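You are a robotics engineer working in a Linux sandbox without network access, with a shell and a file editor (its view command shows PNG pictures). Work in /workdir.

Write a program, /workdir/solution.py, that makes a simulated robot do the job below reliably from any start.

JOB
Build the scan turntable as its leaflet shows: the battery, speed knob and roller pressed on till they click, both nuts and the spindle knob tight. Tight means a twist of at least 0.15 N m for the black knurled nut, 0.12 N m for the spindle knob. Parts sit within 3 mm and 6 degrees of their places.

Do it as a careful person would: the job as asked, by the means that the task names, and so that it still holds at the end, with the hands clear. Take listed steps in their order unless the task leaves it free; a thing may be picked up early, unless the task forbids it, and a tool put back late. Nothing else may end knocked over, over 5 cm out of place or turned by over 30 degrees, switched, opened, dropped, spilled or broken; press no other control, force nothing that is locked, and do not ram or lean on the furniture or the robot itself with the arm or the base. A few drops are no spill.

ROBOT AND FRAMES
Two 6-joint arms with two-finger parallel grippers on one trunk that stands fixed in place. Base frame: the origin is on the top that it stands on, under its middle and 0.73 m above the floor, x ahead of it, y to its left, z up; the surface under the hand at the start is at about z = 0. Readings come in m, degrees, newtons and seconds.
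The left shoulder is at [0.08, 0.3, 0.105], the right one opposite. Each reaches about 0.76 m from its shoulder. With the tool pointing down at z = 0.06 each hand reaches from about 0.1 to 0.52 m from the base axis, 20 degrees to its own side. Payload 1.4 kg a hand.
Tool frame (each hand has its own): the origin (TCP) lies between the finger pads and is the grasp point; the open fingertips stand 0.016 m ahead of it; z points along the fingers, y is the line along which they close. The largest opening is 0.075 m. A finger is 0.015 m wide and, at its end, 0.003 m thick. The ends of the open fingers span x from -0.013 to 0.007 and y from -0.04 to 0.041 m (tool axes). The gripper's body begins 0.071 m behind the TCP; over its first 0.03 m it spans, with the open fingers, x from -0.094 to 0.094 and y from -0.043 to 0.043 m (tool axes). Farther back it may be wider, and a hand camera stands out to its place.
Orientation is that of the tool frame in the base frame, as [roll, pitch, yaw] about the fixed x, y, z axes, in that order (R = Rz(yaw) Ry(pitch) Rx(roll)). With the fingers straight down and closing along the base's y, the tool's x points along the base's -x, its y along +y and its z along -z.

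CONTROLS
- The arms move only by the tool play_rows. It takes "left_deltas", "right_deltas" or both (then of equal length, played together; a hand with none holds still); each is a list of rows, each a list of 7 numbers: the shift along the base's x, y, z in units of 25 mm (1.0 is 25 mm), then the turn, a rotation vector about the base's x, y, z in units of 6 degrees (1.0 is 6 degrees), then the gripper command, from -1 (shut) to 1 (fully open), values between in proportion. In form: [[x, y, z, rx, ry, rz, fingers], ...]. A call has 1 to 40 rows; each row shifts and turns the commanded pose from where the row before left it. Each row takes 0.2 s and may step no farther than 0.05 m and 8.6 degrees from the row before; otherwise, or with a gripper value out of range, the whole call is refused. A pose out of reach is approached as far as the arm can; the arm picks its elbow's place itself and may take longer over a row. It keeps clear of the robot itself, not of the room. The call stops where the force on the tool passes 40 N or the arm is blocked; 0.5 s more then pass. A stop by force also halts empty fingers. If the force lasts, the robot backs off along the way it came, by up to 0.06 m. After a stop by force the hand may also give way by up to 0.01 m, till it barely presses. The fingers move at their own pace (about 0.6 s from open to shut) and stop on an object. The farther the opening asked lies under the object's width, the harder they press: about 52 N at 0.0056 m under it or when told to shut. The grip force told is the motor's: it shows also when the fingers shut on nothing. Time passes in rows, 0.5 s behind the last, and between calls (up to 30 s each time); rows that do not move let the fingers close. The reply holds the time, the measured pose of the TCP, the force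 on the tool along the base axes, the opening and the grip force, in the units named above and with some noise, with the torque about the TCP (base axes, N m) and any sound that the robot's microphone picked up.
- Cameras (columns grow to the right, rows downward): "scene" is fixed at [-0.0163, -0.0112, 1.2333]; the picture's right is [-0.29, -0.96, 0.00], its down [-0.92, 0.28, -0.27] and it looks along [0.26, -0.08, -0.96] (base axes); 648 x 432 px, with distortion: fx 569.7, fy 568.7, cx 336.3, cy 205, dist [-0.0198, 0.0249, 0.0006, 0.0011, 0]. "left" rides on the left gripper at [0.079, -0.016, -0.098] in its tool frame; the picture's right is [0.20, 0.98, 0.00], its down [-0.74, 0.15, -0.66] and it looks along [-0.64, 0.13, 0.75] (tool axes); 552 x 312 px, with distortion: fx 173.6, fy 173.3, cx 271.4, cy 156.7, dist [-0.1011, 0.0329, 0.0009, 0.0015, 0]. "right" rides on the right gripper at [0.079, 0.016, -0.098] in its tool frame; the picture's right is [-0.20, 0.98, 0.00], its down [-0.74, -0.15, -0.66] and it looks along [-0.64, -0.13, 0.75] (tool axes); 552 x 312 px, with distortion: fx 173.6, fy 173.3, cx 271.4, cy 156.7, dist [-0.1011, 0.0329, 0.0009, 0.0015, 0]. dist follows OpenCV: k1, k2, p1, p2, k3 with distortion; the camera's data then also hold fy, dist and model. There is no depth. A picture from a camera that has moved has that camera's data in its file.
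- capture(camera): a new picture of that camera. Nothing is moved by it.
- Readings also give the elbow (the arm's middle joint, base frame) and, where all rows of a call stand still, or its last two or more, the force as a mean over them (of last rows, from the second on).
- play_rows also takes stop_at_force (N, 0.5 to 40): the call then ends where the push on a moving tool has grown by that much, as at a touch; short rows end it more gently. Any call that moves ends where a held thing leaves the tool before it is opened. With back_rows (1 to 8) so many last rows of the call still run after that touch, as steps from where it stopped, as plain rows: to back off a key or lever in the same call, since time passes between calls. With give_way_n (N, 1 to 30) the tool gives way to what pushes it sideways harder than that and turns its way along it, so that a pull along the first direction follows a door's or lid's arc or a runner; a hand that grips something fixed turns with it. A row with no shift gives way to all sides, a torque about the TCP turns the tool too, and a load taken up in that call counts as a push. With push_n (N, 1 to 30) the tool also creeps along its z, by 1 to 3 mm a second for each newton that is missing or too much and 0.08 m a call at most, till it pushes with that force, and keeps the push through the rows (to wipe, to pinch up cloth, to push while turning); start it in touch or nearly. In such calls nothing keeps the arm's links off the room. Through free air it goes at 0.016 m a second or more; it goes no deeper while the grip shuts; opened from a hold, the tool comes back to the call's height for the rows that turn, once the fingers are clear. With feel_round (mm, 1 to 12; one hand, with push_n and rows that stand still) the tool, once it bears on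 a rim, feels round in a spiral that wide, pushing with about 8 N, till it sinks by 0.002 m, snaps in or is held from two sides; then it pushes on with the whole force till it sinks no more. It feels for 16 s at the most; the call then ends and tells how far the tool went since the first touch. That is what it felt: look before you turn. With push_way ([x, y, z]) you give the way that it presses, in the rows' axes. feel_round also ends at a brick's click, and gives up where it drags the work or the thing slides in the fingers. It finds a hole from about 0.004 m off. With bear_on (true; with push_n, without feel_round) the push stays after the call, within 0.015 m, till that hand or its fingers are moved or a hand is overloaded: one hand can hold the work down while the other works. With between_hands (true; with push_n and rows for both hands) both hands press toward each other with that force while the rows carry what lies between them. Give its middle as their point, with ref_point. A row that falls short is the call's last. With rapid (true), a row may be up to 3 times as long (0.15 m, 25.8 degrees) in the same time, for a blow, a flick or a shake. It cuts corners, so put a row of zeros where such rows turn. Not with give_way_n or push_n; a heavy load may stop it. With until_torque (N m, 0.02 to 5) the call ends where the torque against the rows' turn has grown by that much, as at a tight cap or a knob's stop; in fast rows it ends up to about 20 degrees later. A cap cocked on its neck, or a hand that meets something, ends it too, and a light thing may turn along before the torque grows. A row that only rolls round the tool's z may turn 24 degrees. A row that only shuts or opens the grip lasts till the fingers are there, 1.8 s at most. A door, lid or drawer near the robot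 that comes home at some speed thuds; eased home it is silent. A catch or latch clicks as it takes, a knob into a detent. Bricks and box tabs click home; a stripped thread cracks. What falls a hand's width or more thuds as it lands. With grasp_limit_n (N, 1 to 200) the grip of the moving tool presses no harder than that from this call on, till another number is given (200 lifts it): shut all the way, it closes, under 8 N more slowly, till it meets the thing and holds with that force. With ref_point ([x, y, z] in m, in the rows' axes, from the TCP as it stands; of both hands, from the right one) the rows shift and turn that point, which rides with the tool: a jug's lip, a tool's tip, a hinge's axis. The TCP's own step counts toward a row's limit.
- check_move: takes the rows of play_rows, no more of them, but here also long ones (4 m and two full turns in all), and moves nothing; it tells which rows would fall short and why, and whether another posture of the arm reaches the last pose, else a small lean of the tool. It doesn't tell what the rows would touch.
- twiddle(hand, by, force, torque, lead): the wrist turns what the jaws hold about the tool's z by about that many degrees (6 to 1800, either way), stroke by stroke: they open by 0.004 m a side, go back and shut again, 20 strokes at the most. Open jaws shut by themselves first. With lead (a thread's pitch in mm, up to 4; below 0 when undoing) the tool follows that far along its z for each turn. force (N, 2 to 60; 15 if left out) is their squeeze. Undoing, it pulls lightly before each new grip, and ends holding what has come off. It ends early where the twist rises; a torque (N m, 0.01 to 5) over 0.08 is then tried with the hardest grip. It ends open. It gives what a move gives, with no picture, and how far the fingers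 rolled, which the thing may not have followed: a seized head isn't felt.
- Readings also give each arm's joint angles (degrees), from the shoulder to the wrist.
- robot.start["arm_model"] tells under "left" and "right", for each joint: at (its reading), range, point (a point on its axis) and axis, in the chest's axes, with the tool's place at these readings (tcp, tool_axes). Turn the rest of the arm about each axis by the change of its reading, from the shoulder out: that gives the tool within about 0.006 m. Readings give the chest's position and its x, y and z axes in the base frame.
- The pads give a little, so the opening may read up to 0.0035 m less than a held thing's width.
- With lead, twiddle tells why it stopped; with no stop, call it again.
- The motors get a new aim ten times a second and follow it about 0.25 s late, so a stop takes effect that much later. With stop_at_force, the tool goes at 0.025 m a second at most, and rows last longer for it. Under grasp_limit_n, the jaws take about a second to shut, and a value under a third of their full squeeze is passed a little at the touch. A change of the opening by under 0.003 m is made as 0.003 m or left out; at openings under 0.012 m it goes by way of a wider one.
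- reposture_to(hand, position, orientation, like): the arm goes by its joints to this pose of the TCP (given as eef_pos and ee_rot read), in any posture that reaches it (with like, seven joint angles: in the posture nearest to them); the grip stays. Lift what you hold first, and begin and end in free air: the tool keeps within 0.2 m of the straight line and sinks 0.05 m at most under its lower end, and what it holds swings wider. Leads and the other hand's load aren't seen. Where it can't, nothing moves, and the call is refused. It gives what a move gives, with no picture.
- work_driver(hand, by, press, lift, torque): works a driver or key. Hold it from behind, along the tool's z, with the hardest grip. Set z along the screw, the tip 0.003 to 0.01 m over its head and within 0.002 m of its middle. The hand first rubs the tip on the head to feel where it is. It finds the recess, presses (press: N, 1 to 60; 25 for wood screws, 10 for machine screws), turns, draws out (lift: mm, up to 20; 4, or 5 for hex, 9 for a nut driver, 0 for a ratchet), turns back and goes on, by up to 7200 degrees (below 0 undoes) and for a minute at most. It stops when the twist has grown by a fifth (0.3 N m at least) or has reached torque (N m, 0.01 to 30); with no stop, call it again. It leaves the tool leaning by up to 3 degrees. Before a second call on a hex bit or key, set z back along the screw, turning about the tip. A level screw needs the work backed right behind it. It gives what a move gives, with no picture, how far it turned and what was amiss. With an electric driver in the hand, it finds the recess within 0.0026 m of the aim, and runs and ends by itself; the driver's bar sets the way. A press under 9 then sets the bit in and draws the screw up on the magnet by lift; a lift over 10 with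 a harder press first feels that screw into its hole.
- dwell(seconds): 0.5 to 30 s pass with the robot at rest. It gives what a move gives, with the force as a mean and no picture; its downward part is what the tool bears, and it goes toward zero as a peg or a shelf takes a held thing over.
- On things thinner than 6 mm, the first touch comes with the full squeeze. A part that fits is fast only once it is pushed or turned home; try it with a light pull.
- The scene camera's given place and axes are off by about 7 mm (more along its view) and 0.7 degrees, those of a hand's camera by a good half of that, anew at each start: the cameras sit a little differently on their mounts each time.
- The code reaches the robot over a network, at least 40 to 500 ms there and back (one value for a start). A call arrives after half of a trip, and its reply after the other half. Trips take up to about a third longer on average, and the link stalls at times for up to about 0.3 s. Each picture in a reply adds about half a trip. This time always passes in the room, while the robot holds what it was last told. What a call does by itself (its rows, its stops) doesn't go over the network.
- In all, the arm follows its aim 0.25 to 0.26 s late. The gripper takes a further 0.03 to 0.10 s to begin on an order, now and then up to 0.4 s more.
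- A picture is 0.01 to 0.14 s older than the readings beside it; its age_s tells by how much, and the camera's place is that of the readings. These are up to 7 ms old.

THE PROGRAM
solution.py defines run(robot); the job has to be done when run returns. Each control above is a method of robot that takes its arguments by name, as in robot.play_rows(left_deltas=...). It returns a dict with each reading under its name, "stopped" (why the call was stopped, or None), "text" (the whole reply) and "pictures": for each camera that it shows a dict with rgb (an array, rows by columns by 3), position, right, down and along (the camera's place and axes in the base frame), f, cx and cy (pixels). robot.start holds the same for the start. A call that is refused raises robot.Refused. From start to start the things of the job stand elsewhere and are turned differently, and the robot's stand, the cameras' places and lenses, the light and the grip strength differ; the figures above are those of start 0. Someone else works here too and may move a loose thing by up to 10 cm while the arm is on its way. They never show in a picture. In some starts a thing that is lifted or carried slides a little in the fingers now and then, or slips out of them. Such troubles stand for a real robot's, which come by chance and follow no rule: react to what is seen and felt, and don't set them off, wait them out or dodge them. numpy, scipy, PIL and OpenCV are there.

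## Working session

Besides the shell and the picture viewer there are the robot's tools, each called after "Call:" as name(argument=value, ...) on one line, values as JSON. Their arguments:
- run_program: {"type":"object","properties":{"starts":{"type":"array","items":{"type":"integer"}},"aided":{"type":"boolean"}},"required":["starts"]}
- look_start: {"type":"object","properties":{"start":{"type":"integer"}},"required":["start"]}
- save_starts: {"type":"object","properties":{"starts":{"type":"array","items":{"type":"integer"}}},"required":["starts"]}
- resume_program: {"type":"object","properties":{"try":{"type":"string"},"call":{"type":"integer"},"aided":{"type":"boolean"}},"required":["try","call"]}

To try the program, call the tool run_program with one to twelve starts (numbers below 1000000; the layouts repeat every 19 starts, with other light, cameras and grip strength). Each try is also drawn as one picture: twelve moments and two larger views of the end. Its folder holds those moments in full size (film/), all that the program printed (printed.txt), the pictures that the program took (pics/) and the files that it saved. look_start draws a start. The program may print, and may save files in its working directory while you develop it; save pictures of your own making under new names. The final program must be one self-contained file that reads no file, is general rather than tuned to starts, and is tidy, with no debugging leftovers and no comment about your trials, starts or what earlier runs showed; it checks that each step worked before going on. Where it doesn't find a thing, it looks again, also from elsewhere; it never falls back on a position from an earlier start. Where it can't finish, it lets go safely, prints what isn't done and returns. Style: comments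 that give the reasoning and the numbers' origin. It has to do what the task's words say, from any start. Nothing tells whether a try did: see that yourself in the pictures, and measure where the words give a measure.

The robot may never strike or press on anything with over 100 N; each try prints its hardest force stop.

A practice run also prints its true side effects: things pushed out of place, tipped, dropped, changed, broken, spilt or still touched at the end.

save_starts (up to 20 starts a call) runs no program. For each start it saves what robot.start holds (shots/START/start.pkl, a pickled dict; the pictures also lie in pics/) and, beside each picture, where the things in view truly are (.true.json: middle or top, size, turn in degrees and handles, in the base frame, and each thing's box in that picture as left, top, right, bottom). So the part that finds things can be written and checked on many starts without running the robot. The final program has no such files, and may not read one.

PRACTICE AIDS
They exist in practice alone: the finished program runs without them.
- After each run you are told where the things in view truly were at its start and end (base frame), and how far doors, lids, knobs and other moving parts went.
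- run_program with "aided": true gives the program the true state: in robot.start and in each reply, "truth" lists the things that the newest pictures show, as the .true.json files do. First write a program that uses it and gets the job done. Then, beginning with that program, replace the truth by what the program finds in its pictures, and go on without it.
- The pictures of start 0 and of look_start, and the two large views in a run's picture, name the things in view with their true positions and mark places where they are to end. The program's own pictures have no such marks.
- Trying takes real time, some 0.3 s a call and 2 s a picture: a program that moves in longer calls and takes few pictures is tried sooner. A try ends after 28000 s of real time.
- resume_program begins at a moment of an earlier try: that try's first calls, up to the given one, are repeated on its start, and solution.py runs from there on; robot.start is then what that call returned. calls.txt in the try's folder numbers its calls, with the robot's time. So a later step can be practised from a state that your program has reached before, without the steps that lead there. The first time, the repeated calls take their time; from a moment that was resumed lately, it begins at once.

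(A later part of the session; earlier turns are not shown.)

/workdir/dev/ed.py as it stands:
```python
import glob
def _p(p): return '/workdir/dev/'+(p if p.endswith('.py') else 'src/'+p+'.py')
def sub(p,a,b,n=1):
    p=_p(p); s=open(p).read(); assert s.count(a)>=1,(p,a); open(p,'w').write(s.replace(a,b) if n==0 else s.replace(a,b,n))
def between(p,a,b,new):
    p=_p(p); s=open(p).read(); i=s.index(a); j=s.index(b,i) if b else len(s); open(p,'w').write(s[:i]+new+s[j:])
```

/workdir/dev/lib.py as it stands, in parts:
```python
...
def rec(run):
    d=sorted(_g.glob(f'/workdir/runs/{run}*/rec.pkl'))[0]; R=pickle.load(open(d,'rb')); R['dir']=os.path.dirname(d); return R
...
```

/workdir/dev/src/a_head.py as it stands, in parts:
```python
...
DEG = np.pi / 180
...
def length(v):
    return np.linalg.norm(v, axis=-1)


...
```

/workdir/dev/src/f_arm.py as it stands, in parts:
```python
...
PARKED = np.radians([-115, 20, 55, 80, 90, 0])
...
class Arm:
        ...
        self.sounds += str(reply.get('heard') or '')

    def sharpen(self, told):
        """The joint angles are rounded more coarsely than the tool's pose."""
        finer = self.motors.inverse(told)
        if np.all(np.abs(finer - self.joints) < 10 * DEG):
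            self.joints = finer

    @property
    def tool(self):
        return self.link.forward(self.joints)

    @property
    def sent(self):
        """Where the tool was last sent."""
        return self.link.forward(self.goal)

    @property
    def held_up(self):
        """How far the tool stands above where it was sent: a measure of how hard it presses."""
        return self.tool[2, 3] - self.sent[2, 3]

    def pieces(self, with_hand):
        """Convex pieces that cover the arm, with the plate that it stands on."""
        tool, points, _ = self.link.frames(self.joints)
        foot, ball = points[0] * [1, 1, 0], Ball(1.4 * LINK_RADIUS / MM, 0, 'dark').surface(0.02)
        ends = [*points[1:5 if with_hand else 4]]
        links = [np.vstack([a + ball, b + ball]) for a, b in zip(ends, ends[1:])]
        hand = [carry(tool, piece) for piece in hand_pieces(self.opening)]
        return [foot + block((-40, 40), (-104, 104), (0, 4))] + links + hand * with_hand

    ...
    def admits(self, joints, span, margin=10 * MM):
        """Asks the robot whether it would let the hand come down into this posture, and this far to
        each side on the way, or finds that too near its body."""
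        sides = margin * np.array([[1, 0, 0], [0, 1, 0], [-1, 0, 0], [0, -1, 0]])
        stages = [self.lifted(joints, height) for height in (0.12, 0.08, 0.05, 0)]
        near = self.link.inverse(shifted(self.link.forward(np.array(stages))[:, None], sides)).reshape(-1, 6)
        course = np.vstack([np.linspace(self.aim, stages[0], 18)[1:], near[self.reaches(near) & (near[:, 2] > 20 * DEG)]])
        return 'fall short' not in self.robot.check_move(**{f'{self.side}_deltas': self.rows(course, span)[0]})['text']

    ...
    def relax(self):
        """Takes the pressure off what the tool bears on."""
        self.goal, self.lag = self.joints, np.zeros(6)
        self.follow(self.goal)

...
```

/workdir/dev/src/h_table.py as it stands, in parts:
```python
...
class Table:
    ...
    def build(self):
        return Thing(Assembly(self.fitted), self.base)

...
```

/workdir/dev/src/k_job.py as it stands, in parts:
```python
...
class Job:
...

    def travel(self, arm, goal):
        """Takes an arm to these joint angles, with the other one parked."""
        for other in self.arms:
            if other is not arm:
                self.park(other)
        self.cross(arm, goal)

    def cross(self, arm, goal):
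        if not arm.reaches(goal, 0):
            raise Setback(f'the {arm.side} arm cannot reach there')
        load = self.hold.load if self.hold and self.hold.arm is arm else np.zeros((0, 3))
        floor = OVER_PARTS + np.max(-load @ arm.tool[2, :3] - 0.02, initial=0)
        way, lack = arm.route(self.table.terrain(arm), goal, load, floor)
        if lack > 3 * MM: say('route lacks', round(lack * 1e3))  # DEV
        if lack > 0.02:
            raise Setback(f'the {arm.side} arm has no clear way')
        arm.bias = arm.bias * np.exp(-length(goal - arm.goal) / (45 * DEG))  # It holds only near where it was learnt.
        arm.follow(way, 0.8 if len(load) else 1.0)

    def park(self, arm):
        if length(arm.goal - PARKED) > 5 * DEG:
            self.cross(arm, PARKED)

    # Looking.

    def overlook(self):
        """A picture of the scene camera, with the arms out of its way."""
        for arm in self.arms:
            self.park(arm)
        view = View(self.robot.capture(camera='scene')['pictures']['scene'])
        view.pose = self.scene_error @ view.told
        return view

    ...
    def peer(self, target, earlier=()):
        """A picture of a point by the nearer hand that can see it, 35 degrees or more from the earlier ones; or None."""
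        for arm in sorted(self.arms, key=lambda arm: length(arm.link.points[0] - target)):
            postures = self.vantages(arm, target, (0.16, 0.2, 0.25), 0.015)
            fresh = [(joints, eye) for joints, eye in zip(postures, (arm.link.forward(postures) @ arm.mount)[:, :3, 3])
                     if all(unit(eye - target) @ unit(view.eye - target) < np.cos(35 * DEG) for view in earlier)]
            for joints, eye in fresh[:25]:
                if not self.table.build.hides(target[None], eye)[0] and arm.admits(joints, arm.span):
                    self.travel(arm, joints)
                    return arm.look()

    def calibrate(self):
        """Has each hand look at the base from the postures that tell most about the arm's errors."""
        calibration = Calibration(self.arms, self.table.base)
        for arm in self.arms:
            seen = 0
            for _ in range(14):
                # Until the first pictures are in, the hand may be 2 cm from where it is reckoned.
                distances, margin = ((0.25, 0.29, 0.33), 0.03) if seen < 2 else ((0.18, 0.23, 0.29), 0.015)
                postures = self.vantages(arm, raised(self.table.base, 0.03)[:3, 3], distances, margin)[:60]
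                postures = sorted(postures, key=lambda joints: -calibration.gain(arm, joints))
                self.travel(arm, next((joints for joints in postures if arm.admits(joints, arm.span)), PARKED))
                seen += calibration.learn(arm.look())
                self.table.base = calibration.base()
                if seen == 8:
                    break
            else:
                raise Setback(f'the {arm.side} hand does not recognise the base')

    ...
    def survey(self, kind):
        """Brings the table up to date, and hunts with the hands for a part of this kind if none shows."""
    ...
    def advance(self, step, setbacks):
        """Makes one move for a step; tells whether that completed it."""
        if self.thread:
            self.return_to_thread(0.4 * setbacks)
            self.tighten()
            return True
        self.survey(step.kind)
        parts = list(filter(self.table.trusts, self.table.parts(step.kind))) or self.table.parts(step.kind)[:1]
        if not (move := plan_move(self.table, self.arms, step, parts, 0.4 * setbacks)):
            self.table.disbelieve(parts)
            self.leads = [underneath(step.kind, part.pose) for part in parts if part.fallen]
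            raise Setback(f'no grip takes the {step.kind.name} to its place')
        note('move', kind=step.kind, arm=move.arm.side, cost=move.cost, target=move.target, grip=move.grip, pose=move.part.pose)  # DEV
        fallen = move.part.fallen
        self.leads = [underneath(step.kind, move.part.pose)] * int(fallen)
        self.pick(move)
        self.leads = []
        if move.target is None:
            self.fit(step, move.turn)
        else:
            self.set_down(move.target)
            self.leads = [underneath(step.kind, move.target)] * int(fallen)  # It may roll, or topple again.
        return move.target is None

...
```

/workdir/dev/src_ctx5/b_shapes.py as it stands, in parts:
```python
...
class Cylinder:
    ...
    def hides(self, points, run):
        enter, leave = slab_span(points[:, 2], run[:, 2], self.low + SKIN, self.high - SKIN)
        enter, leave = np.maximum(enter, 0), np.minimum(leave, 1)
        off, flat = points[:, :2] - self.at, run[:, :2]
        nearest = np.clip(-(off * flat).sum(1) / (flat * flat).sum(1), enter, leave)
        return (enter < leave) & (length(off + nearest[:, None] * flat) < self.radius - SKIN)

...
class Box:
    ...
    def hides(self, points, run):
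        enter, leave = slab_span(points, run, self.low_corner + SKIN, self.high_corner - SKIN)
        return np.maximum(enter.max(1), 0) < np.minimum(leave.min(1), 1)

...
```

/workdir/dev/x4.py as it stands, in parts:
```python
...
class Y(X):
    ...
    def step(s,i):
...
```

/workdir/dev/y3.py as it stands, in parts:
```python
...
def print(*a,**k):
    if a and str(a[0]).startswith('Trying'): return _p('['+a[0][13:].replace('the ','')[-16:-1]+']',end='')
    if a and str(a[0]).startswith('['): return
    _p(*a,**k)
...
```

```bash
cd /workdir/dev; python - <<'E'
from lib import *
import collections,re
R=rec('042_start105')
C=collections.Counter()
for i in range(283,1536):
    n,kw,rep,t=R['log'][i]
    if n=='check_move':
        side=list(kw)[0][:-7]
        C[(side,len(kw[side+'_deltas']),re.sub(r'[\d.]+ (m|degrees)','',rep['text'])[:230])]+=1
for k,v in C.most_common(16): print(v,k)
print(len(C))
for i in (290,300,400,500): print(R['log'][i][2]['text'])
E
```

```text
221 ('right', 33, 'right hand would fall short: row 16, 17, 18, 19, 20, 21, 22, 23, 24, 25, 26, 27, 28, 29, 30, 31, 32, 33 (row 16: the arm would meet the other arm; short by  and ; no clear posture reaches the last pose from here)')
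180 ('right', 33, 'right hand would fall short: row 15, 16, 17, 18, 19, 20, 21, 22, 23, 24, 25, 26, 27, 28, 29, 30, 31, 32, 33 (row 15: the arm would meet the other arm; short by  and ; no clear posture reaches the last pose from here; it does with ')
128 ('right', 33, 'right hand would fall short: row 15, 16, 17, 18, 19, 20, 21, 22, 23, 24, 25, 26, 27, 28, 29, 30, 31, 32, 33 (row 15: the arm would meet the other arm; short by  and ; no clear posture reaches the last pose from here)')
102 ('right', 33, 'right hand would fall short: row 16, 17, 18, 19, 20, 21, 22, 23, 24, 25, 26, 27, 28, 29, 30, 31, 32, 33 (row 16: the arm would meet the other arm; short by  and ; no clear posture reaches the last pose from here; it does with the ')
67 ('right', 33, 'right hand would fall short: row 17, 18, 19, 20, 21, 22, 23, 24, 25, 26, 27, 28, 29, 30, 31, 32, 33 (row 17: the arm would meet the other arm; short by  and ; no clear posture reaches the last pose from here)')
51 ('right', 33, 'right hand would fall short: row 15, 16, 17, 18, 19, 20, 21, 22, 23, 24, 25, 26, 27, 28, 29, 30, 31, 32, 33 (row 15: the arm would meet the other arm; short by  and ; another posture of the arm reaches the last pose)')
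50 ('right', 33, 'right hand would fall short: row 14, 15, 16, 17, 18, 19, 20, 21, 22, 23, 24, 25, 26, 27, 28, 29, 30, 31, 32, 33 (row 14: the arm would meet the other arm; short by  and ; no clear posture reaches the last pose from here; it does w')
44 ('right', 33, 'right hand would fall short: row 17, 18, 19, 20, 21, 22, 23, 24, 25, 26, 27, 28, 29, 30, 31, 32, 33 (row 17: the arm would meet the other arm; short by  and ; no clear posture reaches the last pose from here; it does with the tool')
24 ('right', 33, 'right hand would fall short: row 14, 15, 16, 17, 18, 19, 20, 21, 22, 23, 24, 25, 26, 27, 28, 29, 30, 31, 32, 33 (row 14: the arm would meet the other arm; short by  and ; no clear posture reaches the last pose from here)')
23 ('right', 32, 'right hand would fall short: row 16, 17, 18, 19, 20, 21, 22, 23, 24, 25, 26, 27, 28, 29, 30, 31, 32 (row 16: the arm would meet the other arm; short by  and ; no clear posture reaches the last pose from here)')
20 ('right', 31, 'right hand would fall short: row 14, 15, 16, 17, 18, 19, 20, 21, 22, 23, 24, 25, 26, 27, 28, 29, 30, 31 (row 14: the arm would meet the other arm; short by  and ; no clear posture reaches the last pose from here; it does with the ')
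18 ('right', 31, 'right hand would fall short: row 16, 17, 18, 19, 20, 21, 22, 23, 24, 25, 26, 27, 28, 29, 30, 31 (row 16: the arm would meet the other arm; short by  and ; no clear posture reaches the last pose from here; it does with the tool tur')
16 ('right', 31, 'right hand would fall short: row 16, 17, 18, 19, 20, 21, 22, 23, 24, 25, 26, 27, 28, 29, 30, 31 (row 16: the arm would meet the other arm; short by  and ; no clear posture reaches the last pose from here)')
15 ('right', 31, 'right hand would fall short: row 15, 16, 17, 18, 19, 20, 21, 22, 23, 24, 25, 26, 27, 28, 29, 30, 31 (row 15: the arm would meet the other arm; short by  and ; no clear posture reaches the last pose from here)')
14 ('right', 31, 'right hand would fall short: row 15, 16, 17, 18, 19, 20, 21, 22, 23, 24, 25, 26, 27, 28, 29, 30, 31 (row 15: the arm would meet the other arm; short by  and ; another posture of the arm reaches the last pose)')
14 ('right', 32, 'right hand would fall short: row 15, 16, 17, 18, 19, 20, 21, 22, 23, 24, 25, 26, 27, 28, 29, 30, 31, 32 (row 15: the arm would meet the other arm; short by  and ; no clear posture reaches the last pose from here; it does with the ')
62
right hand would fall short: row 14, 15, 16, 17, 18, 19, 20, 21, 22, 23, 24, 25, 26, 27, 28, 29, 30, 31, 32, 33 (row 14: the arm would meet the other arm; short by 0.069 m and 7.0 degrees; no clear posture reaches the last pose from here; it does with the tool turned by [-14.0, -4.0, -3.0] degrees about the base axes)
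right hand would fall short: row 15, 16, 17, 18, 19, 20, 21, 22, 23, 24, 25, 26, 27, 28, 29, 30, 31, 32, 33 (row 15: the arm would meet the other arm; short by 0.08 m and 15.0 degrees; no clear posture reaches the last pose from here; it does with the tool turned by [-12.0, -8.0, 3.0] degrees about the base axes)
right hand would fall short: row 15, 16, 17, 18, 19, 20, 21, 22, 23, 24, 25, 26, 27, 28, 29, 30, 31, 32, 33 (row 15: the arm would meet the other arm; short by 0.061 m and 6.0 degrees; no clear posture reaches the last pose from here)
right hand would fall short: row 14, 15, 16, 17, 18, 19, 20, 21, 22, 23, 24, 25, 26, 27, 28, 29 (row 14: the arm would meet the other arm; short by 0.015 m and 2.0 degrees; no clear posture reaches the last pose from here; it does with the tool turned by [0.0, -15.0, 0.0] degrees about the base axes)
```

```bash
cd /workdir/dev; cat > /tmp/x.py <<'E'
from ed import *
between('k_job','''    def travel(self, arm, goal):''','''    def cross''','''    def make_way(self, arm=None):
        """Parks the arms, but for this one."""
        for other in self.arms:
            if other is not arm and not other.parked:
                self.cross(other, PARKED)

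    def travel(self, arm, goal):
        """Takes an arm to these joint angles, with the other one parked."""
        self.make_way(arm)
        self.cross(arm, goal)

''')
between('k_job','''    def park(self, arm):''','''    # Looking.''','')
sub('k_job','''        for arm in self.arms:
            self.park(arm)
        view = View''','''        self.make_way()
        view = View''')
sub('k_job','''            if length(arm.goal - PARKED) > 5 * DEG:
                arm.relax()''','''            if not arm.parked:
                arm.relax()''')
sub('k_job','''                self.park(arm)''','''                self.cross(arm, PARKED)''')
sub('k_job','''            for joints, eye in fresh[:25]:
                if not self.table.build.hides(target[None], eye)[0] and arm.admits(joints, arm.span):''','''            for joints, eye in fresh[:25]:
                self.make_way(arm)
                if not self.table.build.hides(target[None], eye)[0] and arm.admits(joints, arm.span):''')
sub('k_job','''            seen = 0
            for _ in range(14):''','''            self.make_way(arm)
            seen = 0
            for _ in range(14):''')
sub('k_job','''        self.survey(step.kind)
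        parts =''','''        self.survey(step.kind)
        self.make_way()
        parts =''')
sub('f_arm','''    def pieces(self, with_hand):''','''    @property
    def parked(self):
        return length(self.goal - PARKED) < 5 * DEG

    def pieces(self, with_hand):''')
sub('f_arm','''each side on the way, or finds that too near its body."""''','''each side on the way, or finds that too near its body.  The other arm must be parked."""''')
E
PYTHONPATH=. python /tmp/x.py; grep -n "park" src/*; python t100.py 042_start110 185 634 land base low 2>&1 | cut -c1-200 | awk 'NR<=25 || /SETBACK|MOVE|found|idler/' | head -70; python t100.py 042_start70 679 1055 land base low 2>&1 | cut -c1-200 | head -75
```

```text
src/f_arm.py:73:    def parked(self):
src/f_arm.py:119:        each side on the way, or finds that too near its body.  The other arm must be parked."""
src/h_table.py:78:        """All that is in this arm's way, with the other arm as a column where it is parked.  Beyond
src/k_job.py:25:            if other is not arm and not other.parked:
src/k_job.py:29:        """Takes an arm to these joint angles, with the other one parked."""
src/k_job.py:323:            if not arm.parked:
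190 ident motor -> roller 0.91 0.61 [473.1, -46.8, 0.2]
194 ident roller -> roller 1.07 0.67 [460.3, -36.6, -0.8]
194 ident roller -> roller 1.01 0.57 [407.5, 34.3, -0.3]
198 ident nut -> nut 1.95 0.98 [516.2, -263.3, -0.5]
198 ident nut -> nut 1.33 0.56 [531.8, -324.0, -1.1]
198 ident marker peg -> marker peg 1.68 0.88 [491.5, -398.3, 0.9]
198 ident ball post -> ball post 1.97 0.98 [513.4, -344.4, -0.2]
201 ident ball post -> ball post 1.79 0.90 [285.3, -161.9, -0.2]
201 ident nut -> nut -0.40 0.00 [292.8, -101.5, -0.0]
231 ident ball post -> ball post 1.88 0.95 [548.2, -529.2, 0.2]
231 ident nut -> spindle knob 0.33 0.33 [579.4, -514.9, 0.3]
231 ident platter -> platter 1.13 0.90 [444.2, -518.7, 2.0]
234 ident marker peg -> marker peg 1.94 0.91 [163.8, -488.1, 0.2]
234 ident marker peg -> marker peg 1.97 0.91 [208.9, -420.4, 0.3]
234 ident spindle knob -> spindle knob 1.94 1.00 [232.7, -550.6, 1.1]
238 ident drum -> drum 1.91 0.93 [270.3, 103.4, -1.3]
242 ident platter -> platter 1.67 0.88 [444.0, -517.4, 1.9]
245 ident marker peg -> marker peg 1.94 0.93 [491.5, -399.4, -0.2]
245 ident ball post -> ball post 1.84 0.92 [513.3, -346.3, -0.3]
248 ident marker peg -> marker peg 1.80 0.76 [163.5, -484.1, 0.0]
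248 ident spindle knob -> spindle knob 2.05 1.00 [234.1, -549.2, 1.5]
252 ident ball post -> ball post 1.46 0.72 [303.8, 237.7, 0.7]
252 ident speed knob -> speed knob 1.24 0.60 [390.1, 230.4, -0.6]
252 ident ball post -> nut 1.44 0.74 [307.7, 295.4, 0.6]
252 ident ball post -> ball post 1.60 0.85 [305.0, 239.4, -0.5]
288 found idler 0.02 0.25 [581.9, -447.0, 21.1] 111
297 found idler -0.09 0.37 [404.4, -327.1, 52.7] 114
306 found idler -0.29 0.39 [406.8, -323.2, 23.7] 51
315 found idler 0.38 0.26 [459.2, -628.0, 59.4] 102
317 MOVE idler right 13.67 [459.2, -628.0, 59.4] lean 102 toolz [-0.84 -0.22  0.5 ] [320.0, 29.1, 22.1]
319 ident2 idler 0.41 [469.3, -627.1, 59.9] [459.2, -628.0, 59.4] 101
319 SETBACK the idler is not where it was seen
334 found idler 0.34 0.21 [457.0, -672.9, -3.6] 3
447 found idler -0.07 0.46 [569.4, -441.8, -2.2] 7
456 found idler -0.13 0.37 [397.5, -350.2, 48.4] 117
465 found idler -0.14 0.39 [400.9, -348.6, 51.6] 100
474 found idler 0.02 0.43 [407.2, -181.4, 35.1] 42
483 found idler -0.33 0.31 [413.6, -470.7, 33.0] 85
483 SETBACK no loose idler is to be seen
591 ident idler -> idler 1.70 0.86 [601.0, 38.5, -1.4]
592 MOVE idler left 10.34 [601.0, 38.5, -1.4] lean 0 toolz [ 0.42 -0.42 -0.81] [320.0, -35.0, 0.0]
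594 ident idler -> idler 1.88 0.94 [608.1, 38.2, -1.5]
613 MOVE idler right 2.13 [319.6, -36.4, 0.0] lean 0 toolz [ 0.03  0.1  -0.99] None
615 ident idler -> idler 1.90 0.95 [323.7, -33.8, 0.1]
679 inspect 0.82 0.82 665 [-0.7, 0.0, 0.4, 0.7, -1.9, -4.4]
683 MOVE spindle knob right 6.03 [139.2, -225.1, -1.9] lean 0 toolz [-0.33 -0.09 -0.94] None
685 ident spindle knob -> spindle knob 2.06 1.00 [138.6, -226.7, 0.6]
692 held 0.99 0.99 [0.4, 0.4, 0.5] [0.4, 0.4, 0.5] w 32.8
697 held 0.91 0.91 [0.8, -0.1, 1.1] [0.8, -0.1, 1.1] w 32.8
698 peck [0.0, 0.0] [-0.4, 1.5, 101.3] h 101.3 up -0.7 F [-0.4  1.2  0.5]
699 peck [-1.5, 5.3] [-3.7, 3.2, 96.1] h 96.1 up 9.8 F [-1.3  1.4  8.4]
700 peck [1.5, -5.3] [0.0, -4.9, 96.3] h 96.3 up 10.0 F [-1.   2.4  7. ]
701 peck [0.1, 0.0] [-0.6, -1.3, 94.2] h 94.5 up 7.9 F [-1.7  2.5  7.6]
704 stroke None T 0.04 -24 [-0.2, -0.3, 4.3] 32.4
710 stroke None T 0.03 -25 [-0.9, -1.2, 3.2] 32.8
716 stroke None T 0.05 -25 [-1.6, -1.5, 4.0] 32.4
722 stroke None T 0.01 -25 [-1.0, -1.1, 2.9] 32.4
728 stroke None T 0.06 -25 [-1.7, -1.6, 2.6] 32.8
736 stroke None T 0.06 -25 [-0.6, -0.5, 4.7] 32.4
742 stroke None T 0.07 -25 [-0.5, -0.7, 3.5] 32.0
748 stroke None T 0.07 -25 [-1.7, -1.2, 2.8] 32.8
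755 stroke None T 0.07 -25 [-1.4, -1.3, 2.2] 32.4
761 stroke None T 0.06 -25 [-1.1, -1.2, 0.3] 32.4
768 stroke None T 0.04 -24 [-1.5, -1.0, 3.3] 32.8
775 stroke None T 0.07 -24 [-0.7, -0.8, 4.3] 32.4
781 stroke None T 0.04 -25 [-1.2, -1.3, 1.3] 32.4
787 stroke None T 0.08 -24 [-1.7, -1.1, 1.3] 32.8
793 stroke None T 0.05 -25 [-0.9, -1.1, 2.6] 32.8
800 stroke None T 0.06 -25 [-0.6, -0.9, 1.7] 32.0
806 stroke None T 0.04 -25 [-2.1, -2.2, -0.8] 32.8
813 stroke None T 0.06 -25 [0.2, -0.5, 1.9] 32.4
819 stroke None T 0.06 -25 [-1.5, -1.2, 2.4] 32.0
825 stroke None T 0.06 -25 [-1.5, -1.6, 0.2] 32.8
832 stroke None T 0.05 -25 [-0.9, -1.1, 2.5] 32.4
838 stroke None T 0.04 -25 [-1.2, -1.4, 0.9] 32.4
844 stroke None T 0.04 -25 [-0.4, -0.8, 1.9] 32.8
850 stroke None T 0.03 -25 [-0.8, -1.3, 0.8] 32.4
856 stroke None T 0.02 -24 [-1.2, -1.3, 0.3] 32.0
863 stroke None T 0.01 -24 [-0.5, -0.9, 1.5] 32.8
869 stroke None T 0.07 -24 [-1.2, -1.4, 0.8] 32.4
875 stroke None T 0.07 -25 [-1.0, -1.6, -0.8] 32.0
881 stroke None T 0.07 -25 [-0.8, -1.1, 0.3] 32.8
888 stroke None T 0.03 -24 [-0.4, -0.9, 2.2] 32.4
895 stroke None T 0.05 -25 [-0.5, -0.6, 2.4] 32.4
901 stroke None T 0.05 -25 [-1.2, -1.6, -0.2] 32.8
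907 stroke None T 0.04 -25 [-1.3, -1.8, -1.2] 32.4
913 stroke None T 0.06 -25 [-1.5, -1.6, -1.0] 32.0
919 stroke None T 0.04 -25 [-0.5, -1.0, 0.9] 32.8
926 stroke None T 0.04 -25 [-1.0, -0.8, -0.4] 32.8
932 stroke None T 0.08 -26 [-0.7, -0.7, -1.5] 32.0
938 stroke None T 0.02 -25 [-2.3, -1.8, -1.9] 32.8
944 stroke None T 0.07 -25 [-1.3, -1.0, 0.4] 32.4
950 stroke None T 0.02 -25 [-1.2, -1.0, -1.4] 32.4
957 stroke None T 0.05 -25 [-0.8, -0.8, -0.4] 32.8
964 stroke None T 0.08 -25 [-0.6, -0.8, -0.9] 32.4
970 stroke None T 0.05 -25 [-0.9, -0.9, -0.7] 32.4
976 stroke None T 0.03 -24 [-1.6, -1.2, -2.0] 32.8
982 stroke None T 0.04 -24 [-1.3, -1.6, -0.9] 32.4
991 stroke None T 0.05 -24 [-0.8, -1.0, -0.1] 32.4
997 stroke None T 0.04 -25 [-0.3, -1.0, -0.8] 32.8
1003 stroke None T 0.05 -24 [-1.9, -1.8, -0.6] 32.4
1009 stroke None T 0.04 -25 [-0.9, -1.2, -1.8] 32.4
1018 stroke None T 0.04 -24 [-1.2, -1.4, -1.7] 32.8
1025 stroke None T 0.06 -26 [-0.5, -0.8, -2.5] 32.4
1031 stroke None T 0.03 -25 [-1.3, -1.4, -1.6] 32.0
1037 stroke None T 0.04 -25 [-1.0, -1.4, -2.9] 32.8
1043 stroke None T 0.15 -25 [-0.7, -1.7, -2.5] 32.4
1050 stroke stopped in row 6 (right hand): the torque grew by the amount T -0.11 -4 [-1.4, -0.4, 0.7] 32.0
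1052 stroke None T 0.49 -8 [-1.4, -1.6, -1.4] 32.0
```

```bash
cd /workdir/dev; cat src/j_hand.py
```

```text
# ---------------------------------------------------------------------------
# Holding, inserting and tightening a part.
# ---------------------------------------------------------------------------

class Hold:
    """A part between the fingers; `grip` is its pose in the tool frame.  Against the dark base the
    edges of dark parts mislead, so the grip is measured over the mat, at the part's `origin`."""

    def __init__(self, arm, part):
        self.arm, self.kind, self.width, self.origin = arm, part.shape, arm.opening, part.pose
        # The fingers have centred the part, and squared it if it has flat sides.
        self.grip = inverse(arm.tool) @ part.pose
        if astray(part.pose):
            self.grip = nudged(self.grip, np.r_[0, 0, 0, np.cross(self.grip[:3, 2], unit(self.grip[:3, 2] * [1, 0, 1]))])
        if len(self.kind.grips) < len(YAWS):
            self.grip = self.grip @ standing(0, 0, wrapped(np.arctan2(-self.grip[1, 0], self.grip[1, 1]), np.pi / 2))
        self.grip[1, 3] -= carry(self.grip, self.kind.level * UP[None])[0, 1]

    @property
    def thing(self):
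        return Thing(self.kind, self.arm.tool @ self.grip)

    @property
    def load(self):
        return carry(self.grip, self.kind.hull)

    @property
    def lost(self):
        return self.arm.opening < self.width - 4 * MM

    def sight(self, view, others, margin):
        """A fit of the part, and whether it has slid: then it must fit better so, by this margin.
        One view tells a part's lean and its distance too poorly, so these are left as they were."""
        tool, guess = self.arm.tool, self.thing.pose
        doubt = spread(np.array([1.2, 0.4, 0.7]) * MM, np.array([0.4, 0.4, 0.8]) * DEG, tool[:3, :3],
                       guess[:3, 3] - carry(tool, PINCH[None])[0])
        stayed = Fit(view, self.kind, guess, doubt, others)
        slid = search_fit(view, self.kind, guess, doubt + spread(4 * MM * UP, 0), others) if stayed.match < 0.85 else stayed
        note('held', kind=self.kind, cam=view.pose, tool=tool, w=self.arm.opening, pose=stayed.pose, slid=slid.pose, guess=guess, m0=stayed.match, match=slid.match)  # DEV
        apart = length(np.subtract(*view.project(np.array([slid.pose, stayed.pose])[:, :3, 3])))
        return (slid, True) if slid.match > stayed.match + margin and apart > 1.5 else (stayed, False)

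    def measure(self, others):
        """Measures how the part sits in the fingers now; tells whether it was recognised, or is hidden by them."""
        fit, _ = self.sight(self.arm.look(), others, 0.1)
        self.check()
        if fit.match > 0.3:
            self.grip = inverse(self.arm.tool) @ fit.pose
        return fit.match > 0.3 or fit.count < 15

    def check(self):
        if self.lost:
            raise Setback(f'the {self.kind.name} slipped out')


class Insertion:
    """Brings a held part from above its place into it.

    The fits are tighter than the arm is exact, the pins have flat tops, and friction stops the arm
    from sliding under load.  So the part is set on lightly, and lifted and set on elsewhere if it
    did not go in.  `errors` are guesses of how far the part truly is from where it is reckoned; each
    miss makes some of them less likely, and the next try goes where most of the rest agree."""

    def __init__(self, table, hold, step, turn):
        self.table, self.hold, self.arm, self.step, self.turn = table, hold, hold.arm, step, turn
        self.drift = np.zeros(3)  # How far the part lands from where it is sent.
        # 4.5 N are enough to be sure of a touch, and 5.5 mm to be sure that the part has gone in.
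        self.push = max(4.5 * self.arm.softness(hold.thing.pose[:3, 3]), 5.5 * MM)
        self.arm.sounds = ''
        self.arm.dip(self.arm.sent, 8 * MM)  # So the joints' backlash is taken up as it will be in each try.
        view = self.arm.look()
        _, self.in_doubt = hold.sight(view, [table.build], 0.2)
        self.sight_seat(view)
        # A single camera is least sure along its line of sight; some guesses are wild ones.
        sight = unit(self.seat[:3, :3].T @ (view.eye - hold.thing.pose[:3, 3]))
        draws = RANDOM.normal(size=(6000, 4)) * RANDOM.choice([1, 1, 1, 2, 3], (6000, 1))
        self.errors = np.array([0.8, 0.8, 0.7]) * MM * draws[:, :3] + 1 * MM * draws[:, 3:] * sight
        self.odds = np.full(len(draws), 1 / len(draws))

    def sight_seat(self, view):
        self.seat = self.table.sight_base(view, self.step, self.hold.thing) @ self.table.place(self.step, self.turn)
        tool = self.tool_for(np.zeros(2), self.step.seat)
        joints = self.arm.link.inverse(np.array([tool, self.tool_for(np.zeros(2), self.step.top + 5 * MM)]))
        if not np.all(self.arm.reaches(joints, 0)) or self.arm.clearances(
                self.table.terrain(self.arm), joints[0], self.arm.opening).min() < -1.5 * MM:
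            raise Setback(f'the {self.hold.kind.name} cannot be fitted as it is held')

    def tool_for(self, spot, height, lean=np.zeros(3)):
        """The tool's pose that sets the part's foot this far off the seat's middle and above the table."""
        return self.seat @ pose(np.r_[spot, height - self.step.seat] - self.drift, turn(lean)) @ inverse(self.hold.grip)

    def where(self):
        """The foot's offset from the seat's middle, and its height above the table, as reckoned."""
        return (inverse(self.seat) @ self.hold.thing.pose)[:3, 3] + self.step.seat * UP

    @property
    def height(self):
        return self.where()[2] + self.odds @ self.errors[:, 2]

    @property
    def clicked(self):
        return 'snap' in self.arm.sounds

    def peck(self, spot, depth, trust):
        """Lifts the part and lowers it at a spot; gives how far from there it came to rest."""
        self.arm.dip(self.tool_for(spot, depth), self.step.top + 8 * MM + max(0.0, self.drift[2]) - depth)
        miss = self.where() - np.r_[spot, depth]
        self.drift = np.clip(self.drift + np.multiply(trust, miss), -15 * MM, 15 * MM)
        note('peck', spot=spot, at=self.where(), h=self.height, F=self.arm.force, up=miss[2], depth=depth, drift=self.drift)  # DEV
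        self.hold.check()
        return miss

    def chances(self, spots, play):
        """For each spot and each guess, the chance that the part goes in there."""
        return 0.9 / (1 + (length(spots[..., None, :] + self.errors[:, :2]) / play) ** 4)

    def best_spot(self):
        spots = -RANDOM.choice(self.errors[:, :2], 200, p=self.odds)
        return spots[np.argmax(self.chances(spots, self.step.play + 0.3 * MM) @ self.odds)]

    def missed(self, at):
        """Most misses end on the rim, and so tell the error in height; near ones may wedge a little lower."""
        below = self.step.rim - at[2] - self.errors[:, 2]
        near = 0.6 * self.chances(at[:2], self.step.play + 1 * MM)
        ending = (1 - near) * np.exp(-0.5 * (below / (0.45 * MM)) ** 2) + 0.3 * near * (np.abs(below - 1.7 * MM) < 1.7 * MM)
        self.odds *= (1 - self.chances(at[:2], self.step.play)) * (ending + 0.02)
        self.odds /= self.odds.sum()

    def rock(self, spot):
        """Wobbles the part under the push, to free it where it has wedged."""
        depth = self.where()[2] - self.push
        ways = [np.array([np.cos(a), np.sin(a)]) for a in np.arange(9) * np.pi / 4]
        tools = [self.tool_for(spot + 1.5 * MM * way, depth, 2 * DEG * np.array([-way[1], way[0], 0])) for way in ways]
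        self.arm.slide(*tools, self.tool_for(spot, depth))

    def sink(self, goal):
        """Lowers a part that has gone in to this height."""
        spot, rocks = self.where()[:2], 0
        for _ in range(14):
            if self.arm.held_up - self.drift[2] < 0.6 * self.push:
                self.arm.slide(self.tool_for(spot, self.where()[2] - 1.2 * self.push), step=4 * MM)
            elif self.height > goal + 1.5 * MM and rocks < 3 and not self.clicked:
                self.rock(spot)
                rocks += 1
            else:
                break
            note('sink', at=self.where(), h=self.height, F=self.arm.force, up=self.arm.held_up, rocks=rocks)  # DEV

    def press_with(self, *forces):
        for force in forces:
            if not self.clicked:
                self.arm.push(self.hold.thing.pose[:3, 3], force)
                note('press', at=self.where(), h=self.height, F=self.arm.force, up=self.arm.held_up, snap=self.clicked)  # DEV
        self.arm.relax()

    def press(self):
        """Presses till the catch clicks.  The catches take some 16 N, but a part that is held a little askew
        binds, and from 25 N on the fingers slide.  Then it is let go, and pressed on its top with shut fingers."""
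        arm, hold = self.arm, self.hold
        self.press_with(15, 20, 24)
        if not self.clicked:
            tool, clear, span = arm.tool, headroom(hold.kind, hold.thing.pose), hold.width + 12 * MM
            arm.set_fingers(span)
            arm.rise(clear)
            arm.set_fingers(0)
            arm.dip(raised(tool, clear - 15 * MM), 10 * MM)
            self.press_with(15, 22, 28, 34)
            arm.rise(15 * MM)
            if not self.clicked:
                arm.set_fingers(span)
                arm.land(tool, np.zeros(3))
                arm.set_fingers(0)
        return self.clicked

    def square_platter(self):
        """The platter turns a little as a peg goes in; the peg leads it back to how the leaflet shows it.  Tells
        whether the peg is in its boss at all: beside it, it would stand just as low, but 11 mm or more off."""
        arm, platter = self.arm, self.table.host(self.step)
        arm.relax()
        for _ in range(5):  # The first shifts only take up the joints' friction.
            base = self.table.sight_base(arm.look(), self.step, self.hold.thing)
            self.seat, off = base @ self.table.place(self.step, self.turn), wrapped(yaw_of(platter.pose), PLATTER.period * DEG)
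            note('square', off=off, at=self.where())  # DEV
            if length(self.where()[:2]) > 8 * MM:
                return False
            if abs(off) < 1.5 * DEG:  # That is 1.3 mm at the pegs.
                break
            here, there = (base @ platter.pose @ standing(0, 0, [0, -off]) @ standing(*self.step.at))[:, :3, 3]
            arm.slide(shifted(arm.sent, there - here), step=1 * MM)
        return True

    def finish(self):
        """Takes a part home that has gone in; tells whether it got there.  Fingertips that land beside
        it may hold it up a little, and then it slides home when let go."""
        step = self.step
        if step.finish != 'click':
            self.sink(step.seat)
            home = self.height < step.seat + min(0.35 * (step.rim - step.seat), 6 * MM)
            return home and (step.host is not PLATTER or self.square_platter())
        if not self.clicked:
            self.sink(step.seat + 3 * MM)
        return self.clicked or self.press()

    def feel_rim(self):
        """The height that the part is reckoned at when set on well off the middle.  On one side it may slip off."""
        across, rests = 5.5 * MM * (self.seat[:3, :3].T @ self.arm.tool[:3, 1])[:2], []
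        for side in 1, -1:
            self.peck(side * across, self.step.rim - self.push, (0.3, 0.3, 0))
            rests.append(self.where())
        highest = max(rests, key=lambda rest: rest[2])
        self.missed(highest)
        return highest[2]

    def run(self, tries):
        """Tells whether the part went in; if not, it is left in the air."""
        step, jams = self.step, 0
        for _ in range(3):  # In the air, to learn the drift.
            if length(self.peck(np.zeros(2), step.top + 5 * MM, 0.8)) < 3.5 * MM:
                break
        felt = self.feel_rim() if step.lead else 0.0  # So short a way in can only be told from that.
        for _ in range(tries):
            self.peck(self.best_spot(), step.rim - self.push, (0.35, 0.35, 0))
            rest = self.where()
            felt = max(felt, rest[2])
            if not step.lead and 1.2 * MM < step.rim - self.height < 3.5 * MM:
                self.rock(rest[:2])
                note('rock', at=self.where(), h=self.height, F=self.arm.force, up=self.arm.held_up, rocks=0)  # DEV
            entered = rest[2] < felt - 0.55 * step.lead if step.lead else self.height < step.rim - 3.5 * MM
            if not entered and not self.clicked:
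                self.missed(rest)
            elif step.finish == 'screw' or self.finish():
                return True
            else:
                self.missed(rest)
                if (jams := jams + 1) == 2:
                    break
        self.arm.slide(raised(self.arm.sent, self.arm.held_up + step.top + 12 * MM - self.where()[2]))
        return False


class Tightening:
    """Screws down a part that sits on its thread, by strokes about the thread's axis.  The tool
    mostly leans, so the robot's own twiddling, which turns about the tool's axis, would not do."""

    PITCH = 1 * MM
    TIGHT = 0.27  # N m: well over the 0.15 asked for, as friction adds up to 0.1 to the reading.
    PRESS = 8     # N: by its weight alone the base holds only 0.3 N m before it turns along.

    def __init__(self, table, hold, step, turn):
        self.table, self.hold, self.step = table, hold, step
        self.base = table.sight_base(hold.arm.look(), step, hold.thing)
        self.top, self.turned = (inverse(self.base) @ hold.thing.pose)[2, 3], 0.0
        self.use(hold.arm, inverse(hold.grip), turn)

    def use(self, arm, grip, turn=0.0):
        """Lays out the strokes for an arm and a grip."""
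        self.arm = self.hold.arm = arm
        self.hold.grip, self.turn, self.drift = inverse(grip), turn, np.zeros(3)
        self.angles = self.span()
        if len(self.angles) < 7:
            raise Setback(f'there is no room to turn the {self.hold.kind.name}')

    @property
    def place(self):
        """The part's pose on the base, sunk by its turns so far; the threads are 6 to 7 mm long."""
        return levelled(self.table.place(self.step, self.turn), self.top - min(self.PITCH * self.turned / (2 * np.pi), 7 * MM))

    @property
    def axis(self):
        return (self.base @ self.place)[:3, 3]

    @property
    def angle(self):
        return yaw_of(inverse(self.base @ self.place) @ self.hold.thing.pose)

    def tools(self, angles):
        """The tool's poses that turn the part by these angles from how it was set on."""
        return self.base @ self.place @ standing(0, 0, angles) @ inverse(self.hold.grip)

    def sight(self):
        self.base = self.table.sight_base(self.arm.look(), self.step, Thing(self.hold.kind, self.base @ self.place))

    def span(self):
        """The angles of the longest stroke that the arm and the room allow."""
        angles = np.arange(70, -76, -5) * DEG
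        fine = np.isfinite(tool_costs(self.arm, self.table.terrain(self.arm), raised(self.tools(angles), self.step.seat - self.top),
                                      self.hold.width + SPARE, self.top - self.step.seat + 12 * MM, 1 * MM))
        middle = np.argmin(np.abs(angles))
        return angles[middle + 1 - np.logical_and.accumulate(fine[middle::-1]).sum():
                      middle + np.logical_and.accumulate(fine[middle:]).sum()]

    def wring(self, angles, pace, **options):
        """Presses the part down and turns it through these angles; tells whether the twist ended that."""
        arm, start = self.arm, self.angle
        arm.push(self.axis, self.PRESS)
        stop = arm.attempt(arm.pressing(arm.link.inverse(self.tools(angles)), self.axis, self.PRESS), pace, **options)
        self.turned += max(0.0, start - self.angle)
        note('stroke', stop=stop, T=arm.torque[2], F=arm.force, reached=self.angle, at=(inverse(self.base @ self.table.place(self.step)) @ self.hold.thing.pose)[:3, 3], w=arm.opening)  # DEV
        if stop and 'torque' not in stop:
            raise Setback(stop)
        return bool(stop)

    def stroke(self):
        """Tells whether the part got tight.  A stop by the twist slackens the arm, so the twist is then
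        measured at rest, 7 degrees farther on; it grows by 0.012 N m a degree."""
        for _ in range(6):
            ahead = self.angles[:-1][self.angles[:-1] < self.angle - 2 * DEG]
            if not len(ahead) or not self.wring(ahead, 0.8, until_torque=0.3):
                break
            self.wring(np.full(4, self.angle - 7 * DEG), 0.3)
            if self.arm.torque[2] > self.TIGHT:
                return True
        return False

    def take_anew(self, look):
        """Lets go, turns the hand back and grips again; tells whether the part was there."""
        arm, hold, here = self.arm, self.hold, self.angle
        arm.relax()
        arm.span = hold.width + SPARE
        back = np.r_[here, self.angles[self.angles > here][::-1]]
        arm.follow([arm.goal] * 2 + [*arm.link.inverse(raised(self.tools(back), np.linspace(0, 6 * MM, len(back))))], 0.8)
        if look:
            self.sight()
        self.drift = arm.land(self.tools(self.angles[0]), self.drift)
        arm.set_fingers(0)
        return abs(arm.opening - hold.width) < 1.5 * MM

    def run(self):
        """Tells whether the part got tight.  If not, it is not on its thread."""
        holding = self.arm.span == 0
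        for count in itertools.count():
            if holding and self.stroke():
                return True
            if self.turned > 12 * 2 * np.pi or count > 200:  # The threads have about six turns.
                return False
            holding = self.take_anew(count % 5 == 4) or self.take_anew(True)
            if not holding:
                raise Setback(f'the fingers do not close well on the {self.hold.kind.name}')
```

```bash
cd /workdir/dev; python t100.py 042_start68 899 1002 land low 2>&1 | cut -c1-200 | head -95
```

```text
900 base 0.80 976 [405.7, -45.8, 0.8]
900 inspect 0.90 0.93 59 [-0.2, 0.0, 3.9, -11.9, 15.4, -0.1]
903 MOVE marker peg right 3.48 [135.9, -223.3, 1.4] lean 0 toolz [-0.3  -0.17 -0.94] None
905 ident marker peg -> marker peg 2.00 0.93 [134.1, -222.1, -0.4]
911 held 1.00 1.00 [0.4, -0.0, -0.1] [0.4, -0.0, -0.1] w 13.9
913 base 0.89 1225 [405.7, -47.0, 0.6]
916 held 0.89 0.89 [-0.0, -0.0, 0.2] [-0.0, -0.0, 0.2] w 13.9
916 base 0.87 1151 [407.7, -48.8, 1.6]
917 peck [0.0, 0.0] [-0.1, -1.1, 89.1] h 89.0 up 1.6 F [ 1.7  2.7 -0.2]
918 peck [-0.0, -0.0] [-2.2, -1.9, 78.7] h 78.6 up 11.4 F [1.2 1.7 3.2]
919 rock [-4.7, -4.6, 78.2] h 78.2 up 14.6 F [1.9 1.9 3.1] 
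920 peck [0.2, -0.1] [-2.0, -1.0, 78.5] h 80.1 up 11.3 F [1.7 3.3 4.7]
921 peck [0.6, -0.1] [-0.2, -0.3, 78.7] h 81.0 up 11.4 F [2.3 3.3 5.3]
922 peck [1.4, 0.0] [1.4, -0.2, 78.6] h 81.1 up 11.4 F [1.7 2.5 3.9]
923 peck [0.5, 1.3] [-0.3, 1.8, 78.5] h 81.1 up 11.3 F [0.7 3.1 5.3]
924 peck [1.8, -1.4] [2.6, -2.1, 78.7] h 81.3 up 11.5 F [1.3 2.8 3. ]
925 peck [1.9, 1.2] [1.8, 0.7, 78.5] h 81.0 up 11.2 F [1.8 2.3 4. ]
926 peck [-0.1, -2.4] [1.6, -1.0, 78.4] h 81.0 up 11.1 F [2.4 3.9 4.6]
929 held 1.00 1.00 [0.3, 0.1, -0.2] [0.3, 0.1, -0.2] w 13.9
931 base 0.72 1208 [405.8, -47.0, 0.9]
935 held 0.90 0.90 [-0.1, -0.2, 0.2] [-0.1, -0.2, 0.2] w 13.9
935 base 0.89 971 [407.2, -49.3, 1.4]
936 peck [0.0, 0.0] [-0.1, -1.4, 88.0] h 88.0 up 0.5 F [ 1.1  1.8 -0.1]
937 peck [-0.0, 0.1] [-2.5, -2.7, 78.2] h 78.2 up 11.0 F [1.1 2.8 5.5]
938 rock [-4.1, -5.9, 77.2] h 77.1 up 13.3 F [-0.2  1.1  4.3] 
939 sink [-6.2, -9.7, 77.3] h 77.3 up 14.4 F [0.9 3.  4. ] 
940 sink [-6.4, -10.3, 77.0] h 77.0 up 14.0 F [1.5 2.8 6.2] 
941 sink [-4.2, -9.8, 68.8] h 68.7 up 6.1 F [2.4 3.  3.1] 
942 sink [-4.6, -10.5, 67.7] h 67.7 up 16.1 F [2.3 3.1 6.4] 
945 base 0.73 783 [406.9, -48.5, 1.3]
945 square -2.2
946 peck [0.3, -0.0] [-0.5, -0.8, 78.2] h 80.0 up 11.1 F [0.4 1.8 7. ]
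947 peck [1.0, 0.4] [0.7, -0.4, 78.8] h 81.5 up 11.6 F [2.1 2.9 5.6]
948 peck [0.5, 1.5] [0.6, 1.4, 78.3] h 81.1 up 11.2 F [0.1 3.  6.4]
949 peck [2.9, 0.7] [3.3, 0.8, 78.1] h 80.8 up 10.9 F [1.3 2.8 5.5]
950 peck [1.7, -1.8] [1.4, -2.2, 78.3] h 81.1 up 11.1 F [1.5 3.7 6.4]
951 peck [-1.0, 0.7] [-0.5, -0.2, 78.3] h 81.2 up 11.2 F [0.6 2.2 5.1]
952 peck [0.4, 2.4] [-0.8, 0.6, 78.2] h 81.1 up 11.1 F [1.6 2.8 5.7]
953 peck [2.2, 0.6] [2.5, 0.9, 78.5] h 81.3 up 11.3 F [1.2 1.8 5.4]
954 peck [4.8, -1.4] [3.0, -0.6, 78.5] h 81.4 up 11.4 F [0.3 0.3 4.5]
955 peck [-3.2, 2.4] [-1.3, 5.9, 69.3] h 72.1 up 2.1 F [1.2 2.1 3.1]
956 sink [-0.6, 6.0, 68.0] h 70.8 up 15.9 F [-0.2  1.5  6.4] 
958 base 0.66 934 [406.5, -47.9, 1.0]
958 square -9.2
959 SETBACK the marker peg does not go into its place
962 held 0.93 0.93 [0.6, 0.3, -0.4] [0.6, 0.3, -0.4] w 13.9
974 MOVE marker peg right 4.19 [134.1, -221.4, 0.0] lean 0 toolz [-0.24 -0.24 -0.94] None
976 ident marker peg -> marker peg 1.94 0.89 [134.6, -221.1, -0.3]
982 held 0.97 0.97 [0.4, -0.1, -0.1] [0.4, -0.1, -0.1] w 14.1
984 base 0.87 1848 [406.5, -47.1, 0.5]
987 held 0.90 0.90 [-0.2, 0.1, 0.0] [-0.2, 0.1, 0.0] w 14.1
987 base 0.87 1656 [406.9, -47.3, 1.6]
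988 peck [0.0, 0.0] [0.8, -0.9, 86.0] h 86.0 up -1.5 F [2.6 1.1 1.6]
989 peck [0.0, 0.1] [-0.0, -1.1, 69.4] h 69.4 up 2.1 F [-0.2 -0.4  2.6]
990 sink [-2.5, -4.6, 68.1] h 68.2 up 14.0 F [ 1.7 -0.8  7.8] 
992 base 0.81 1594 [405.2, -45.9, 1.3]
992 square -8.1
994 base 0.78 1602 [404.9, -45.3, 1.3]
994 square -5.6
996 base 0.81 1625 [405.1, -44.9, 1.4]
996 square -0.2
1000 base 0.87 1717 [406.0, -47.0, 1.4]
1000 inspect 0.91 0.97 59 [-1.4, -3.8, 4.0, -124.8, 48.8, 0.5]
```

```bash
cd /workdir/dev; cat > t105.py <<'E'
from lib import *
import glob,os
for d in sorted(glob.glob('../runs/03[68]_*')+glob.glob('../runs/04[02]_*')):
    try: R=rec(os.path.basename(d))
    except Exception as e: continue
    kind=None; seq=[]
    out=[]
    for n in R['notes']:
        if n['tag']=='move':
            if seq: out.append(seq)
            kind=n['kind']; seq=[]
        if kind=='marker peg' and n['tag'] in('peck','rock') and (n['tag']=='rock' or n['depth']<.08):
            seq.append('%s(%.1f,%.1f|%.1f)'%(n['tag'][0],*(n['at']*1e3)))
        if kind=='marker peg' and n['tag']=='square' and seq and not seq[-1].startswith('q'): seq.append('q%.1f'%np.degrees(n['off']))
    out.append(seq)
    for s in out:
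        if len(s)>2: print(os.path.basename(d),' '.join(s[:12]))
E
python t105.py; grep -n "PEG" src/c_kit.py
```

```text
036_start14 p(-1.4,-0.3|80.3) p(-1.1,-0.9|80.1) p(-0.4,-2.2|80.2) p(0.9,0.8|80.2) p(-0.5,-1.5|79.8) p(0.3,0.2|79.7) p(2.5,-0.9|79.5) p(-2.5,0.1|78.8) p(-1.6,-2.1|78.3) r(-1.8,-6.8|77.2)
036_start26 p(-0.5,3.5|78.7) r(-2.1,7.2|78.8) p(1.6,-0.7|71.0)
036_start33 p(0.7,0.3|80.3) p(0.1,-0.6|80.1) p(-0.3,0.9|80.0) p(1.5,-2.7|71.1)
036_start39 p(-2.0,-2.1|80.6) p(-1.7,-1.2|80.3) p(-1.2,0.4|80.6) p(0.4,1.9|72.1)
038_start47 p(-0.7,0.7|80.4) p(-0.3,0.2|80.4) p(-0.1,0.1|80.3) p(-0.8,0.1|79.9) p(0.0,0.3|80.4) p(0.5,-1.0|79.6) p(-0.3,-1.3|79.6) p(1.5,-0.8|80.2) p(-0.9,-0.5|71.1) q1.5
038_start48 p(0.2,-0.1|79.1) r(-0.1,-0.8|79.3) p(-1.0,-0.4|79.3) p(-0.9,-0.0|79.2) p(-2.0,-1.1|79.2) p(0.1,1.4|79.6) p(1.2,-1.2|79.3) p(-3.1,-0.2|79.2) p(-3.2,-3.2|79.0) p(-0.2,-0.2|78.3) r(-1.1,-0.4|78.5) p(0.3,1.1|78.4)
038_start49 p(-2.2,-2.1|78.7) r(-4.1,-5.3|77.6) q4.7
038_start50 p(-0.9,1.4|80.1) p(0.3,0.6|76.3) q2.1
040_start57 p(2.0,5.9|80.5) p(-0.9,1.9|80.6) p(0.2,0.4|80.9) p(-0.0,-0.9|80.8) p(-0.0,0.4|80.6) p(-2.0,-4.5|71.6) q11.6 p(0.5,-2.2|72.1) q11.5
040_start58 p(2.4,1.9|81.2) p(-0.8,0.2|71.7) q-1.1
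040_start58 p(0.2,-3.5|80.8) p(-1.7,1.6|71.4) q-1.1
040_start66 p(0.5,1.1|79.4) r(-1.2,2.3|78.3) p(0.2,-0.3|78.6) r(-1.4,1.2|78.3) p(-0.8,-1.5|76.7) r(0.3,-1.6|69.2) q-0.3
040_start74 p(-1.4,-2.7|79.8) r(-1.0,-4.6|79.9) p(-0.6,0.2|79.2) p(0.7,1.9|74.7) q2.6
040_start74 p(1.9,2.0|78.2) r(0.9,2.3|71.8) q4.1
042_start16 p(-1.0,-1.3|79.5) r(-4.2,-4.9|79.7) p(-0.2,0.2|79.3) p(0.1,0.0|73.5) q2.7
042_start209 p(-4.2,4.3|77.2) p(-1.0,-1.1|70.8) q-3.7
042_start65 p(-1.9,2.8|80.0) p(-0.6,3.5|79.7) p(-0.6,1.6|79.9) p(0.1,0.6|80.1) p(-0.1,-0.1|71.4) q-0.2
042_start65 p(-0.5,1.4|79.9) r(-2.7,-0.0|79.5) p(0.9,-0.5|72.2) q0.4
042_start68 p(-2.2,-1.9|78.7) r(-4.7,-4.6|78.2) p(-2.0,-1.0|78.5) p(-0.2,-0.3|78.7) p(1.4,-0.2|78.6) p(-0.3,1.8|78.5) p(2.6,-2.1|78.7) p(1.8,0.7|78.5) p(1.6,-1.0|78.4) p(-2.5,-2.7|78.2) r(-4.1,-5.9|77.2) q-2.2
85:PEG = Kind('marker peg', [Cylinder(3.8, 0.2, 9, 'blue'), Cylinder(6.25, 9, 31, 'blue'), Ball(7.75, 36.1, 'white')], 27, (15,))
112:         *[Step(PEG, at, 82.5, 81.2, 72, 1.0, host=PLATTER) for at in BOSSES]]
```

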